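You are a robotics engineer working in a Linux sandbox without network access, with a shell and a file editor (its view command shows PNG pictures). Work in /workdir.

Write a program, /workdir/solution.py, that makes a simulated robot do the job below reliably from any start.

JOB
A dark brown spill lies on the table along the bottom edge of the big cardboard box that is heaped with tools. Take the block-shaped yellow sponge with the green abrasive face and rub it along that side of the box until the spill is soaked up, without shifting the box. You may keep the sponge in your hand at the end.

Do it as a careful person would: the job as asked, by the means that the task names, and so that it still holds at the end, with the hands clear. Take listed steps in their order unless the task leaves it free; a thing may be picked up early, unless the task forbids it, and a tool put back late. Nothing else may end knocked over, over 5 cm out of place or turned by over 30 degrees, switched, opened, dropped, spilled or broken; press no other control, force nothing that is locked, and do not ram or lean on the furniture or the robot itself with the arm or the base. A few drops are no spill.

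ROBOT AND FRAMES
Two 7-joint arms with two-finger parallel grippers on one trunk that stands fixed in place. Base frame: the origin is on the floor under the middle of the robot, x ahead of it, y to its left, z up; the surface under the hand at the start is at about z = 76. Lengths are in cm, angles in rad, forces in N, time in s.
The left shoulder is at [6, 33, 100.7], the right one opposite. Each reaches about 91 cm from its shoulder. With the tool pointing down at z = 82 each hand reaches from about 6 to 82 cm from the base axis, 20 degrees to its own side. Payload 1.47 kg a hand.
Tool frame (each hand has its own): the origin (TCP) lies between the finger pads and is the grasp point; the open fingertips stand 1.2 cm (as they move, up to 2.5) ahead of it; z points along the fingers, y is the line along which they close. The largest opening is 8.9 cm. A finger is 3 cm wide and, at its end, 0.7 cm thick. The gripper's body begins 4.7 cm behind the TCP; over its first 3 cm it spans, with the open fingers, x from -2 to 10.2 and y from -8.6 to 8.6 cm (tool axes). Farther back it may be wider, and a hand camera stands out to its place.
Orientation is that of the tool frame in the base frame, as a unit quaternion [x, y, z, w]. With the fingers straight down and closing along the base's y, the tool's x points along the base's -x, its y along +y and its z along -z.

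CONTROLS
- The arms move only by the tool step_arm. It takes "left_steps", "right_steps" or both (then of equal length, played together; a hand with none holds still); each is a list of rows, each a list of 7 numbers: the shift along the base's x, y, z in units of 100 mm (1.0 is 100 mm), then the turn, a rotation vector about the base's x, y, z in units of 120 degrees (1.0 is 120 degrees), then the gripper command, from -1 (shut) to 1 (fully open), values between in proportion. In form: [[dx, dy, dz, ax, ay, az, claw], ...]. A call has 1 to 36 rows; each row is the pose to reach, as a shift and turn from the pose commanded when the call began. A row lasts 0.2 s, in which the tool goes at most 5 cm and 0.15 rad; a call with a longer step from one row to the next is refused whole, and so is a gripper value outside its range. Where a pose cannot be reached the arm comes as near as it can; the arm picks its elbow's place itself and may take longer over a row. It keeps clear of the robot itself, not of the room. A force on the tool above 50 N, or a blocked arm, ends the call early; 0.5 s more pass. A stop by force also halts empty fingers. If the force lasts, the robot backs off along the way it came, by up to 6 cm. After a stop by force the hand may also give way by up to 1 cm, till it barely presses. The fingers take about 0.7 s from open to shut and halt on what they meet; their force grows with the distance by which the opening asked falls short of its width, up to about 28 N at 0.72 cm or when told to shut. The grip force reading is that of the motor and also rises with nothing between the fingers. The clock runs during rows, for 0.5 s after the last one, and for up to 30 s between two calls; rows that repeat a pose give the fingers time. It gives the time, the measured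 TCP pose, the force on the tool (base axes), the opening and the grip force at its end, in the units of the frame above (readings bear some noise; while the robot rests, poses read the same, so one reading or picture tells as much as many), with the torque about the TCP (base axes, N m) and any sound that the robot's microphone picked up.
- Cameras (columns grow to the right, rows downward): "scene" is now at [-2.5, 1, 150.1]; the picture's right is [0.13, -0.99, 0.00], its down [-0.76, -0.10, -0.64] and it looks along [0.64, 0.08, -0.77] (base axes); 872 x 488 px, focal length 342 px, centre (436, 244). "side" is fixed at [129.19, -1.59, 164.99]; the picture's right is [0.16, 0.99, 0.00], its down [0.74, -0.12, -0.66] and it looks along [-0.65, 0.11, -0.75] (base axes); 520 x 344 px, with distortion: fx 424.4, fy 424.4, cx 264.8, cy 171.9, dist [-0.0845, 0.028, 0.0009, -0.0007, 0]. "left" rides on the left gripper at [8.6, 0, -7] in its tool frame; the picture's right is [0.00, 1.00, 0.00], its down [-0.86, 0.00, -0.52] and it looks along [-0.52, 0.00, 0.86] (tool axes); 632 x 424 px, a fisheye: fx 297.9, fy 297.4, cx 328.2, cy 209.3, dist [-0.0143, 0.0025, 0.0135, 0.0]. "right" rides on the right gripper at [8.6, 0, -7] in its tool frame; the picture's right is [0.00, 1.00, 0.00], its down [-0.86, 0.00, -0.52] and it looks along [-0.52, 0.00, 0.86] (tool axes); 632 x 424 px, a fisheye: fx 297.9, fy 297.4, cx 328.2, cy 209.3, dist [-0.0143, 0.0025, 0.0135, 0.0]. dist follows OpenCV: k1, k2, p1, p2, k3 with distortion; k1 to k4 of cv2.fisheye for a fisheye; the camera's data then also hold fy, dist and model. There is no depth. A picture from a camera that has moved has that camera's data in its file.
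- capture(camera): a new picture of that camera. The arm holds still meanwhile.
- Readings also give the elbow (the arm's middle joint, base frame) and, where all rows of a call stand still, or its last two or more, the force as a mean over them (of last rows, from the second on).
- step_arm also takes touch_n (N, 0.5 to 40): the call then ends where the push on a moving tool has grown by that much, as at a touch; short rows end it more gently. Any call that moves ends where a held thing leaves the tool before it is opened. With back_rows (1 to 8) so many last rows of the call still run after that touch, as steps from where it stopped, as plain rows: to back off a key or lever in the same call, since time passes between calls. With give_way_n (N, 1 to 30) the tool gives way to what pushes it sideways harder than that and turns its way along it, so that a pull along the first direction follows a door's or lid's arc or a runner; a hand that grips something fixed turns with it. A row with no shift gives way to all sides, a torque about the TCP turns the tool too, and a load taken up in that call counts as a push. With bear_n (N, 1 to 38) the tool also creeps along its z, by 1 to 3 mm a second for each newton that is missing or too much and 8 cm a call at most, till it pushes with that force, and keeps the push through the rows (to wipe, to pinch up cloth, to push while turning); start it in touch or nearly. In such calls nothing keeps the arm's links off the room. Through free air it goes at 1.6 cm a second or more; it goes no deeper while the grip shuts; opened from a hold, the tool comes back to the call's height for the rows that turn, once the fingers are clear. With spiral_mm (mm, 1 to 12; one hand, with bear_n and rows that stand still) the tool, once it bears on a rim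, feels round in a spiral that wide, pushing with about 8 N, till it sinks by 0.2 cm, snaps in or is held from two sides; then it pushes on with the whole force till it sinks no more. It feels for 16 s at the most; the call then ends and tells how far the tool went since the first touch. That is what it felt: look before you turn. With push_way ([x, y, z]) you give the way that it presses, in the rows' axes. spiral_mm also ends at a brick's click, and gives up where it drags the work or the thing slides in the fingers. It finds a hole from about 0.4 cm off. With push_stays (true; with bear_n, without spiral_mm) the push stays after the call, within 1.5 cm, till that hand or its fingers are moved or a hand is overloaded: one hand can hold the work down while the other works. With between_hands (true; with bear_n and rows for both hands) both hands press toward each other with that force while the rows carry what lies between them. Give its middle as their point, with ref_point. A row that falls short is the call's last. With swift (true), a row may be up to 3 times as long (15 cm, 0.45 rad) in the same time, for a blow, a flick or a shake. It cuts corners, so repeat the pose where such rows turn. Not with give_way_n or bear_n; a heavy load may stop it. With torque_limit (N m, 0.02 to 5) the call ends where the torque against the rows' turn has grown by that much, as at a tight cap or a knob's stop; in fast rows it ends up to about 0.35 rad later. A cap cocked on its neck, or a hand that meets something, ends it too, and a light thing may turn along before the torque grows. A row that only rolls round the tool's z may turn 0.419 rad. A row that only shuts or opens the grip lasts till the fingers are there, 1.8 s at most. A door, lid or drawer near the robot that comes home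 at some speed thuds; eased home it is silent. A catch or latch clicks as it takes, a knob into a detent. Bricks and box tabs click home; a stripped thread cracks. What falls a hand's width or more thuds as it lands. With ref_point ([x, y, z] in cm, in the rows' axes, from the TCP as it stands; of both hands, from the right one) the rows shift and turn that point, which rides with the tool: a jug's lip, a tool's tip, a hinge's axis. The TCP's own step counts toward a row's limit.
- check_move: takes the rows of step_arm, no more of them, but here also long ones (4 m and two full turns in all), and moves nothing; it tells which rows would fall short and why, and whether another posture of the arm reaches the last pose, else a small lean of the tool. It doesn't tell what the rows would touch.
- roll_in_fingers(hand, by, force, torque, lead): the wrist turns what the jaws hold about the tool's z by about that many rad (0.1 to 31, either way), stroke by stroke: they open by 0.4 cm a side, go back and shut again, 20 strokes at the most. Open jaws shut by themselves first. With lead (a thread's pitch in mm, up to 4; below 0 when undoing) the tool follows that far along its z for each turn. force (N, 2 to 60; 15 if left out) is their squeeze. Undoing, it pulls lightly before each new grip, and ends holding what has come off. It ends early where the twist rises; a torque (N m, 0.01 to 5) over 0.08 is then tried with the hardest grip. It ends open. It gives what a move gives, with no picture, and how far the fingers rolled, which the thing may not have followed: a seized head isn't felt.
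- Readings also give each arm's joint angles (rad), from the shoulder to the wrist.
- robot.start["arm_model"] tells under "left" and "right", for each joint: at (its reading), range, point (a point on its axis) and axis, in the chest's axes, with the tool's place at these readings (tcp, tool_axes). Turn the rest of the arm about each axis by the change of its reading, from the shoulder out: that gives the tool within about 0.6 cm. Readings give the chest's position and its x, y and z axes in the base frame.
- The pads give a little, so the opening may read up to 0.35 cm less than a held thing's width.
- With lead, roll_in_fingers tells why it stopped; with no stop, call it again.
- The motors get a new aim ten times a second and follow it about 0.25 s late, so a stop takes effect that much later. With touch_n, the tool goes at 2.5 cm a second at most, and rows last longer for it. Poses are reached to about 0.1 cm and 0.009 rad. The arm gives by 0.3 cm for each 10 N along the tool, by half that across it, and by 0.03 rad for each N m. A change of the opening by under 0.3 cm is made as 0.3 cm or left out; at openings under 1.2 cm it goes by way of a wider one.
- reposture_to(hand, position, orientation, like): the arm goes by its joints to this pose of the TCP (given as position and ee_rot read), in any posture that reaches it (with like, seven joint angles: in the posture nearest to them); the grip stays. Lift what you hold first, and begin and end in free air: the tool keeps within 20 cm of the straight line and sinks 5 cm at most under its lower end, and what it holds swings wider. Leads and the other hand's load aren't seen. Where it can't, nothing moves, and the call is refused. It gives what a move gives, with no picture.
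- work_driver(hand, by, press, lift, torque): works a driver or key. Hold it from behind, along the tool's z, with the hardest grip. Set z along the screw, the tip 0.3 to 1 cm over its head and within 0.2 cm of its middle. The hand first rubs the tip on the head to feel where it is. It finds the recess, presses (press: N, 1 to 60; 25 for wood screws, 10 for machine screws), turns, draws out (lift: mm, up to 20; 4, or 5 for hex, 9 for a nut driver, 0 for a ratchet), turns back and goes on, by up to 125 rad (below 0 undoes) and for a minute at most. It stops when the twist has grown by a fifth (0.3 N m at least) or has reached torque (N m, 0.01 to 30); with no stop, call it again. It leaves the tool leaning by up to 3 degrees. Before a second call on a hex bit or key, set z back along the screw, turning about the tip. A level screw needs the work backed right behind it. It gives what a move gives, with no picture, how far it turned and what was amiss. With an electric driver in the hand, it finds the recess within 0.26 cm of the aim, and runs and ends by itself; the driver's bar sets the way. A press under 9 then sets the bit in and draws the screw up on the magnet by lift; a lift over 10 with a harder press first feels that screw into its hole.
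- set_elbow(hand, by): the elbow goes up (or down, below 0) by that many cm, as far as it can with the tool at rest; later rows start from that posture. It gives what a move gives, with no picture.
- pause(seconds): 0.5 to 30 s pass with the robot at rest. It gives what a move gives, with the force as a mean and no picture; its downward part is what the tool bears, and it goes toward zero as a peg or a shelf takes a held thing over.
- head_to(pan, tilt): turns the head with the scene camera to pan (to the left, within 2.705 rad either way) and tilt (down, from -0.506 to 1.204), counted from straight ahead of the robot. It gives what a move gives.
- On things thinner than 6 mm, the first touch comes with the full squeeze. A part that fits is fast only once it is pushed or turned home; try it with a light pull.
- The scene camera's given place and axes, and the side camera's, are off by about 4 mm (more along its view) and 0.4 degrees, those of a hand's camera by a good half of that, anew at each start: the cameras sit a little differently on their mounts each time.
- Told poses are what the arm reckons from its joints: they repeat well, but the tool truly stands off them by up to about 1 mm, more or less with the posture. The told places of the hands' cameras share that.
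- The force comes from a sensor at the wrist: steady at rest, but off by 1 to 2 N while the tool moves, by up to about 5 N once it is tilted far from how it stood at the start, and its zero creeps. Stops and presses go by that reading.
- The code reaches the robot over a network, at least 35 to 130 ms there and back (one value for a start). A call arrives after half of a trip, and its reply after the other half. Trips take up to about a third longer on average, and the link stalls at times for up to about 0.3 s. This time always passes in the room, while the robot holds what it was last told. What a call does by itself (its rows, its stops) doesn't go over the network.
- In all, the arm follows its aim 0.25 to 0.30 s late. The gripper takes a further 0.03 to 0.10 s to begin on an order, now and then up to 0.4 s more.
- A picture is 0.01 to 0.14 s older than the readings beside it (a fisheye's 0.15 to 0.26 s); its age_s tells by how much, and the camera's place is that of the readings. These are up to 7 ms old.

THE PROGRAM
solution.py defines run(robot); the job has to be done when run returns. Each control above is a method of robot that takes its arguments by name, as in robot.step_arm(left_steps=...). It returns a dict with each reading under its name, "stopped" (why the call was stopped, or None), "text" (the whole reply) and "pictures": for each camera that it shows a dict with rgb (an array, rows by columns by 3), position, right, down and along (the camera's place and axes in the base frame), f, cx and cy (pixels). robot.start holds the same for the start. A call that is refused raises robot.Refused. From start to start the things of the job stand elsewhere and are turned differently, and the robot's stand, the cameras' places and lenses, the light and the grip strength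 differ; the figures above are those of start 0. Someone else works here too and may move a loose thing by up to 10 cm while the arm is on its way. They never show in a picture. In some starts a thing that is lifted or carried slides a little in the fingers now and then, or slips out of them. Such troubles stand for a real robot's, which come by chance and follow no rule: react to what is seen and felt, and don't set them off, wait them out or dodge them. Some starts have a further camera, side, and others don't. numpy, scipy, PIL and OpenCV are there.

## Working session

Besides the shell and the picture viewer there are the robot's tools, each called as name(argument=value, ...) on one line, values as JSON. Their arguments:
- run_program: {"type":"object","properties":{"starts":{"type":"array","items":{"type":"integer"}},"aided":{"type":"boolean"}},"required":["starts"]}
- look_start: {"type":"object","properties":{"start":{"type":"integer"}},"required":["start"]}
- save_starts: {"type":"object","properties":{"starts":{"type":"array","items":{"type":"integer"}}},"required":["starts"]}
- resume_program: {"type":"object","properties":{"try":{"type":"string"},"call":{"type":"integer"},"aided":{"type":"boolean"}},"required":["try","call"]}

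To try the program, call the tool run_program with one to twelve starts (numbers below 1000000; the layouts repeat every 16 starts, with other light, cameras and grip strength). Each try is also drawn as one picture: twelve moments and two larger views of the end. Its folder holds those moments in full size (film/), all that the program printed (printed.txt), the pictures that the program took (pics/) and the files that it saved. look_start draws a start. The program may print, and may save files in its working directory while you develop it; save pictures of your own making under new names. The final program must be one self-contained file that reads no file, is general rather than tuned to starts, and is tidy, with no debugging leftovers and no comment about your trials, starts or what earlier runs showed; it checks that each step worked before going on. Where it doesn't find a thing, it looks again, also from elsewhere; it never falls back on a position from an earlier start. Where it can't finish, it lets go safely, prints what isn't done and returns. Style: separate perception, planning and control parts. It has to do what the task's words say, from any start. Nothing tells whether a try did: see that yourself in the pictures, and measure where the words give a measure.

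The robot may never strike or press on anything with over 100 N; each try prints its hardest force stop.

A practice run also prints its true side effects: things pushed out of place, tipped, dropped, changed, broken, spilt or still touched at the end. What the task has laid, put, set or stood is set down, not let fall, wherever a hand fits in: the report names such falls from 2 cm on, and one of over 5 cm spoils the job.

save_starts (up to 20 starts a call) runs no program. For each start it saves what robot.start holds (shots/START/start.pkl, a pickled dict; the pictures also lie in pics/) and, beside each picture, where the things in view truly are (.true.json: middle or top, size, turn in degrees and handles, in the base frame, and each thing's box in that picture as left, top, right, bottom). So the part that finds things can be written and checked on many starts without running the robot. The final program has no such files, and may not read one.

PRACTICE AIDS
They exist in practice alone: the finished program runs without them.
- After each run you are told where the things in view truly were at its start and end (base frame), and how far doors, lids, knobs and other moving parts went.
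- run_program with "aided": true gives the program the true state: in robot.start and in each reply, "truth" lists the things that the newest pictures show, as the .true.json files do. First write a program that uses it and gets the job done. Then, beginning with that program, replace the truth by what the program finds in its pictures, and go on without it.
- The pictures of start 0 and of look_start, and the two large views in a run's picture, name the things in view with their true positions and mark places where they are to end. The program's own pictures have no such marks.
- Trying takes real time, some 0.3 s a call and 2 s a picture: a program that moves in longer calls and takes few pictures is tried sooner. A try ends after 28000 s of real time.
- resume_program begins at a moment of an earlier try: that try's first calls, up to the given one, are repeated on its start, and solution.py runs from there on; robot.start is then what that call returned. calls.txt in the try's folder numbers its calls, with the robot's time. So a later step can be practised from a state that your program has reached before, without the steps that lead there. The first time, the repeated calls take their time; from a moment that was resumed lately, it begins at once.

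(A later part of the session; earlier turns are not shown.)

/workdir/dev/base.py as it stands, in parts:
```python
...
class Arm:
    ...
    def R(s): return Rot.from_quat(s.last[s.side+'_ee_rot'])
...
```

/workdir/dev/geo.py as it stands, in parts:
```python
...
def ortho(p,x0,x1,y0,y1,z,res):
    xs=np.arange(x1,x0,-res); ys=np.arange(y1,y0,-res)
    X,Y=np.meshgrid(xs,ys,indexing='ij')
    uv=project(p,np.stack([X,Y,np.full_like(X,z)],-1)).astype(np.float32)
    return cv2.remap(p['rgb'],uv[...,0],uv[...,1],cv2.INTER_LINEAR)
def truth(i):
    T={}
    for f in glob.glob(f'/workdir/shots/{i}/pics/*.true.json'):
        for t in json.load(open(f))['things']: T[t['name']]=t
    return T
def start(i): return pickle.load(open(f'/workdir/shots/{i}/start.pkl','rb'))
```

```bash
cd /workdir; cat > dev/ls.py <<'E'
import sys,os; sys.path.insert(0,'dev')
from geo import *
ids=sorted(int(x) for x in os.listdir('shots'))
L=np.array([start(i)['left_position'] for i in ids]);R=np.array([start(i)['right_position'] for i in ids])
print(L.min(0),L.max(0),R.min(0),R.max(0))
for i in ids:
    s=start(i);T=truth(i);T0=truth(i%16)
    odd = s['right_position'][1]<-40 or s['left_position'][1]>30 or s['left_position'][1]<3 or s['right_ee_rot']!=[0,1,0,0] or s['left_ee_rot']!=[0,1,0,0] or T['sponge']['centre']!=T0['sponge']['centre'] or s['left_position'][0]>49
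    if odd: print(i,s['left_position'],s['right_position'],s['left_ee_rot'],s['right_ee_rot'],s['right_joint angles'],T['sponge']['centre'],T['banana box']['centre'])
w=[(np.round(np.log(start(i)['pictures']['right']['rgb'][-12:-2,280:380].reshape(-1,3).mean(0)),2)) for i in ids]
w=np.array(w); o=np.argsort(w[:,0]-w[:,2]); print([ids[k] for k in o[:3]],[ids[k] for k in o[-3:]],[ids[k] for k in np.argsort(w.mean(1))[[0,1,-1]]])
E
python3 dev/ls.py
```

```text
[36.77  8.21 98.24] [ 50.45  25.96 107.86] [ 32.31 -63.22  96.83] [ 61.75 -11.27 107.85]
2 [38.22, 8.61, 107.33] [43.8, -26.48, 107.15] [0.0, 1.0, 0.0, 0.0] [0.001, 1.0, 0.0, 0.0] [1.593, -0.796, -0.96, 2.021, -0.627, 1.635, -2.381] [58.7, -32.0, 77.6] [70.1, 39.9, 88.0]
3 [43.14, 16.72, 105.13] [55.77, -26.93, 99.07] [0.001, 1.0, 0.0, 0.0] [0.001, 1.0, 0.0, 0.0] [1.998, -0.66, -1.543, 1.822, -0.672, 1.389, -2.536] [59.8, -15.1, 77.6] [70.1, 44.9, 88.0]
4 [42.63, 17.92, 101.52] [41.51, -20.55, 103.99] [0.001, 1.0, 0.0, 0.0] [0.001, 1.0, -0.001, 0.0] [1.401, -0.576, -0.833, 2.159, -0.422, 1.41, -2.412] [80.9, -18.1, 77.6] [70.1, 39.9, 88.0]
5 [44.51, 12.8, 105.17] [41.83, -19.75, 105.98] [0.0, 1.0, 0.0, 0.0] [0.001, 1.0, 0.0, 0.0] [1.414, -0.539, -0.822, 2.087, -0.389, 1.45, -2.423] [53.5, -26.2, 77.6] [75.1, 44.9, 88.0]
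7 [40.04, 23.23, 103.8] [50.87, -17.76, 96.83] [0.0, 1.0, 0.0, 0.0] [0.0, 1.0, 0.0, 0.001] [-1.121, 0.421, 1.613, 2.002, -0.454, 1.196, -2.468] [76.1, -3.8, 77.6] [75.1, 39.9, 88.0]
8 [43.13, 16.57, 103.72] [43.69, -15.37, 99.08] [0.004, 1.0, 0.001, -0.001] [0.0, 1.0, 0.0, 0.0] [1.456, -0.333, -0.915, 2.169, -0.284, 1.194, -2.466] [55.0, -10.6, 77.6] [75.1, 39.9, 88.0]
9 [44.09, 14.03, 99.56] [42.28, -19.0, 103.93] [0.0, 1.0, 0.0, 0.0] [-0.002, 1.0, -0.003, 0.001] [1.415, -0.504, -0.843, 2.128, -0.382, 1.382, -2.431] [78.8, -13.1, 77.6] [80.1, 34.9, 88.0]
10 [48.29, 8.72, 101.84] [45.02, -26.42, 102.2] [0.0, 1.0, -0.001, 0.001] [0.0, 1.0, 0.001, 0.0] [1.576, -0.768, -1.052, 2.122, -0.649, 1.485, -2.402] [60.2, -27.7, 77.6] [80.1, 39.9, 88.0]
11 [43.87, 14.79, 99.65] [42.2, -18.84, 106.25] [0.0, 1.0, 0.0, 0.001] [-0.002, 1.0, 0.003, 0.0] [1.435, -0.513, -0.836, 2.065, -0.37, 1.443, -2.429] [74.4, -16.5, 77.6] [75.1, 34.9, 88.0]
12 [41.44, 20.64, 107.09] [42.56, -18.06, 101.65] [0.0, 1.0, 0.0, 0.0] [-0.001, 1.0, 0.0, 0.0] [1.428, -0.469, -0.873, 2.169, -0.368, 1.306, -2.431] [54.7, -2.7, 77.6] [70.1, 39.9, 88.0]
13 [42.6, 18.21, 105.63] [41.2, -21.06, 105.69] [-0.001, 1.0, -0.001, 0.001] [0.001, 1.0, 0.0, 0.0] [1.384, -0.586, -0.805, 2.124, -0.414, 1.461, -2.421] [76.4, -19.0, 77.6] [75.1, 39.9, 88.0]
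14 [44.47, 12.84, 100.42] [40.22, -22.77, 104.23] [-0.001, 1.0, 0.0, -0.001] [-0.001, 1.0, 0.0, 0.001] [1.346, -0.66, -0.792, 2.204, -0.456, 1.449, -2.414] [53.0, -31.8, 77.6] [70.1, 44.9, 88.0]
15 [37.31, 11.79, 107.13] [44.61, -24.22, 100.93] [0.001, 1.0, 0.0, 0.0] [0.002, 1.0, 0.0, -0.001] [1.583, -0.71, -1.058, 2.157, -0.613, 1.419, -2.381] [71.7, -21.5, 77.6] [80.1, 34.9, 88.0]
16 [43.27, 16.4, 107.55] [51.9, -32.32, 99.46] [0.0, 1.0, -0.001, 0.0] [0.001, 1.0, 0.0, 0.0] [-1.494, 0.597, 1.782, 1.983, -0.599, 1.346, -2.658] [69.6, -25.0, 77.6] [75.1, 39.9, 88.0]
17 [43.55, 15.64, 100.37] [39.8, -23.65, 107.85] [0.001, 1.0, 0.0, 0.0] [0.001, 1.0, 0.0, 0.002] [1.339, -0.677, -0.749, 2.117, -0.442, 1.555, -2.423] [83.0, -23.2, 77.6] [75.1, 34.9, 88.0]
19 [41.3, 20.76, 103.04] [43.23, -16.58, 106.79] [0.001, 1.0, 0.001, -0.001] [0.001, 1.0, 0.0, 0.001] [1.478, -0.421, -0.866, 1.997, -0.321, 1.435, -2.438] [59.8, -15.1, 77.6] [70.1, 44.9, 88.0]
20 [44.6, 12.36, 101.4] [61.75, -24.33, 97.68] [-0.001, 1.0, -0.001, 0.0] [0.0, 1.0, 0.0, -0.001] [-0.553, 0.445, 0.878, 1.599, -0.354, 1.267, -2.758] [80.9, -18.1, 77.6] [70.1, 39.9, 88.0]
21 [43.4, 15.95, 101.83] [41.3, -21.02, 104.61] [-0.001, 1.0, -0.002, 0.0] [0.001, 1.0, 0.0, 0.001] [1.388, -0.592, -0.817, 2.154, -0.426, 1.429, -2.414] [53.5, -26.2, 77.6] [75.1, 44.9, 88.0]
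23 [42.66, 17.97, 107.81] [48.59, -22.19, 99.92] [0.0, 1.0, 0.0, 0.0] [0.001, 1.0, 0.0, 0.0] [1.709, -0.513, -1.241, 2.054, -0.503, 1.304, -2.484] [76.1, -3.8, 77.6] [75.1, 39.9, 88.0]
24 [40.36, 22.62, 103.32] [56.59, -24.66, 97.67] [0.0, 1.0, 0.0, 0.0] [0.0, 1.0, 0.001, 0.0] [-1.04, 0.632, 1.506, 1.81, -0.649, 1.34, -2.52] [55.0, -10.6, 77.6] [75.1, 39.9, 88.0]
25 [42.59, 18.29, 105.3] [55.26, -26.35, 99.51] [-0.001, 1.0, 0.001, 0.0] [0.0, 1.0, 0.0, 0.0] [-1.161, 0.515, 1.546, 1.845, -0.532, 1.321, -2.615] [78.8, -13.1, 77.6] [80.1, 34.9, 88.0]
26 [44.98, 10.76, 104.47] [45.05, -30.77, 101.19] [0.001, 1.0, 0.0, 0.0] [0.002, 1.0, 0.0, 0.0] [1.203, -0.553, -0.941, 2.185, -0.454, 1.33, -2.683] [60.2, -27.7, 77.6] [80.1, 39.9, 88.0]
28 [38.88, 25.13, 107.79] [44.55, -12.63, 103.13] [0.0, 1.0, 0.0, 0.0] [0.002, 1.0, 0.001, -0.001] [0.817, -0.152, -0.309, 2.012, -0.047, 1.274, -2.613] [54.7, -2.7, 77.6] [70.1, 39.9, 88.0]
29 [42.46, 18.27, 100.85] [39.98, -23.29, 106.94] [0.0, 1.0, -0.001, 0.0] [0.001, 1.0, 0.0, 0.0] [1.332, -0.66, -0.757, 2.136, -0.435, 1.524, -2.428] [76.4, -19.0, 77.6] [75.1, 39.9, 88.0]
30 [44.52, 12.73, 104.71] [41.22, -21.04, 103.74] [0.0, 1.0, 0.0, 0.0] [0.001, 1.0, 0.0, -0.001] [1.391, -0.595, -0.829, 2.176, -0.431, 1.41, -2.41] [53.0, -31.8, 77.6] [70.1, 44.9, 88.0]
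31 [45.39, 9.32, 103.27] [47.96, -31.1, 102.34] [0.0, 1.0, 0.001, 0.0] [0.002, 1.0, 0.0, 0.0] [1.223, -0.414, -1.007, 2.073, -0.358, 1.314, -2.787] [71.7, -21.5, 77.6] [80.1, 34.9, 88.0]
32 [43.13, 16.74, 106.36] [54.65, -30.16, 98.64] [0.0, 1.0, 0.0, 0.0] [0.001, 1.0, 0.0, 0.001] [1.845, -0.555, -1.529, 1.901, -0.576, 1.312, -2.653] [69.6, -25.0, 77.6] [75.1, 39.9, 88.0]
33 [38.28, 8.21, 106.27] [43.97, -25.43, 103.0] [0.0, 1.0, 0.0, 0.0] [0.001, 1.0, 0.0, 0.0] [1.597, -0.798, -1.016, 2.124, -0.654, 1.524, -2.353] [83.0, -23.2, 77.6] [75.1, 34.9, 88.0]
34 [44.26, 13.52, 104.71] [39.64, -23.87, 106.71] [0.0, 1.0, 0.0, -0.001] [0.0, 1.0, 0.0, -0.001] [1.33, -0.688, -0.756, 2.154, -0.45, 1.532, -2.423] [58.7, -32.0, 77.6] [70.1, 39.9, 88.0]
35 [40.25, 22.76, 104.0] [42.65, -17.92, 103.66] [0.001, 1.0, 0.0, 0.0] [0.0, 1.0, 0.0, 0.0] [1.428, -0.466, -0.855, 2.115, -0.354, 1.36, -2.435] [59.8, -15.1, 77.6] [70.1, 44.9, 88.0]
36 [36.77, 13.5, 107.76] [34.05, -61.58, 106.73] [0.0, 1.0, 0.0, -0.001] [0.0, 1.0, 0.0, 0.0] [-0.951, -0.269, 0.134, 2.03, 0.037, 1.379, 2.314] [80.9, -18.1, 77.6] [70.1, 39.9, 88.0]
37 [50.45, 16.63, 98.24] [42.04, -19.2, 103.14] [0.0, 1.0, 0.0, 0.0] [-0.001, 1.0, 0.0, 0.0] [1.41, -0.52, -0.846, 2.157, -0.391, 1.363, -2.426] [53.5, -26.2, 77.6] [75.1, 44.9, 88.0]
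38 [42.55, 24.76, 107.86] [36.97, -13.03, 107.45] [0.0, 1.0, 0.001, 0.001] [0.0, 1.0, 0.0, 0.0] [1.068, -0.412, -0.396, 2.1, -0.157, 1.426, -2.416] [81.5, -1.7, 77.6] [75.1, 39.9, 88.0]
40 [42.2, 18.94, 107.72] [48.29, -19.68, 97.86] [0.0, 1.0, 0.002, 0.0] [0.001, 1.0, 0.001, 0.0] [1.342, -0.175, -0.984, 2.108, -0.159, 1.134, -2.707] [55.0, -10.6, 77.6] [75.1, 39.9, 88.0]
41 [48.86, 21.55, 98.37] [43.43, -15.98, 107.23] [0.0, 1.0, 0.0, 0.0] [0.001, 1.0, 0.0, 0.001] [1.489, -0.398, -0.873, 1.97, -0.305, 1.44, -2.443] [78.8, -13.1, 77.6] [80.1, 34.9, 88.0]
42 [44.56, 12.58, 101.33] [50.67, -34.6, 97.8] [-0.001, 1.0, 0.0, 0.0] [0.001, 1.0, 0.0, 0.0] [-1.534, -0.463, 1.319, 2.075, 0.476, 1.229, 2.73] [60.2, -27.7, 77.6] [80.1, 39.9, 88.0]
43 [37.92, 9.91, 106.54] [33.33, -62.28, 105.39] [0.0, 1.0, 0.001, 0.0] [0.0, 1.0, 0.0, 0.0] [-0.78, -0.267, -0.035, 2.068, -0.009, 1.34, 2.33] [74.4, -16.5, 77.6] [75.1, 34.9, 88.0]
44 [39.0, 24.88, 107.4] [44.85, -11.51, 101.08] [0.0, 1.0, 0.0, 0.001] [0.0, 1.0, 0.0, 0.0] [0.623, -0.112, -0.112, 2.037, -0.012, 1.216, -2.625] [54.7, -2.7, 77.6] [70.1, 39.9, 88.0]
45 [41.79, 19.75, 107.77] [40.03, -23.26, 103.35] [0.001, 1.0, 0.0, 0.0] [0.002, 1.0, 0.0, 0.0] [1.339, -0.679, -0.801, 2.234, -0.471, 1.436, -2.407] [76.4, -19.0, 77.6] [75.1, 39.9, 88.0]
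46 [45.03, 10.55, 102.07] [40.4, -22.6, 104.46] [0.0, 1.0, 0.0, 0.0] [0.001, 1.0, -0.001, 0.0] [1.349, -0.649, -0.794, 2.192, -0.45, 1.452, -2.414] [53.0, -31.8, 77.6] [70.1, 44.9, 88.0]
47 [45.22, 10.17, 105.32] [32.31, -63.22, 103.27] [-0.001, 1.0, 0.001, -0.001] [0.001, 1.0, -0.002, 0.001] [-0.991, -0.269, 0.122, 2.129, 0.033, 1.276, 2.258] [71.7, -21.5, 77.6] [80.1, 34.9, 88.0]
48 [43.51, 15.84, 103.46] [57.85, -30.36, 99.09] [0.0, 1.0, 0.0, 0.0] [0.0, 1.0, -0.001, 0.0] [2.019, -0.754, -1.559, 1.738, -0.761, 1.457, -2.567] [69.6, -25.0, 77.6] [75.1, 39.9, 88.0]
49 [37.17, 12.36, 107.78] [47.61, -30.28, 100.11] [0.0, 1.0, 0.0, 0.0] [0.001, 1.0, 0.001, 0.0] [1.299, -0.459, -1.061, 2.133, -0.415, 1.272, -2.726] [83.0, -23.2, 77.6] [75.1, 34.9, 88.0]
50 [37.77, 10.43, 107.81] [39.58, -23.9, 107.3] [0.0, 1.0, 0.0, 0.0] [0.0, 1.0, 0.0, -0.001] [1.33, -0.686, -0.75, 2.136, -0.447, 1.548, -2.424] [58.7, -32.0, 77.6] [70.1, 39.9, 88.0]
51 [40.25, 22.66, 107.79] [42.87, -17.5, 107.02] [0.003, 1.0, 0.002, 0.0] [0.001, 1.0, 0.0, 0.001] [1.461, -0.454, -0.85, 2.011, -0.339, 1.449, -2.435] [59.8, -15.1, 77.6] [70.1, 44.9, 88.0]
53 [37.25, 11.98, 107.51] [49.58, -31.38, 99.68] [0.0, 1.0, 0.001, -0.001] [0.0, 1.0, 0.0, 0.0] [-1.415, -0.532, 1.23, 2.068, 0.518, 1.306, 2.759] [53.5, -26.2, 77.6] [75.1, 44.9, 88.0]
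54 [42.64, 25.96, 105.68] [43.33, -16.15, 101.74] [0.0, 1.0, 0.0, 0.0] [-0.001, 1.0, 0.0, 0.0] [1.449, -0.387, -0.887, 2.126, -0.311, 1.283, -2.452] [81.5, -1.7, 77.6] [75.1, 39.9, 88.0]
55 [43.23, 16.45, 106.02] [42.7, -17.85, 107.58] [0.0, 1.0, 0.0, 0.0] [0.0, 1.0, 0.0, 0.001] [1.454, -0.464, -0.84, 2.002, -0.342, 1.468, -2.435] [76.1, -3.8, 77.6] [75.1, 39.9, 88.0]
[41, 33, 9] [40, 5, 3] [40, 3, 26]
```

```bash
cd /workdir; cat > dev/feat.py <<'E'
import sys,os; sys.path.insert(0,'dev')
from geo import *
def load(f):
    p=json.load(open(f[:-4]+'.json')); p['rgb']=cv2.imread(f)[:,:,::-1].copy(); return p
def panel(p,x0,y0):
    o=ortho(p,x0-5,x0+35,y0-22,y0+8,76,0.125)[:320,:240].astype(np.float32)
    c=np.log(cv2.GaussianBlur(o,(0,0),1.5)+4); a=c[...,0]-c[...,1]; b=c[...,1]-c[...,2]
    g=lambda v,lo,hi: cv2.applyColorMap(np.clip((v-lo)/(hi-lo)*255,0,255).astype(np.uint8),cv2.COLORMAP_TURBO)
    return np.vstack([o[:,:,::-1].astype(np.uint8),g(b-a,-.5,.3),g(a+b,0,1.6)])
P=[panel(load('runs/002_start0/pics/'+f+'.png'),49.9,20.3) for f in ('022_right','034_right','005_scene')]
for i in (40,41,3,9):
    b=truth(i)['banana box']['centre']; P.append(panel(start(i)['pictures']['scene'],b[0]-25.2,b[1]-19.6))
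cv2.imwrite('dev/t.png',np.hstack(P))
E
python3 dev/feat.py
```

```text
(no output)
```

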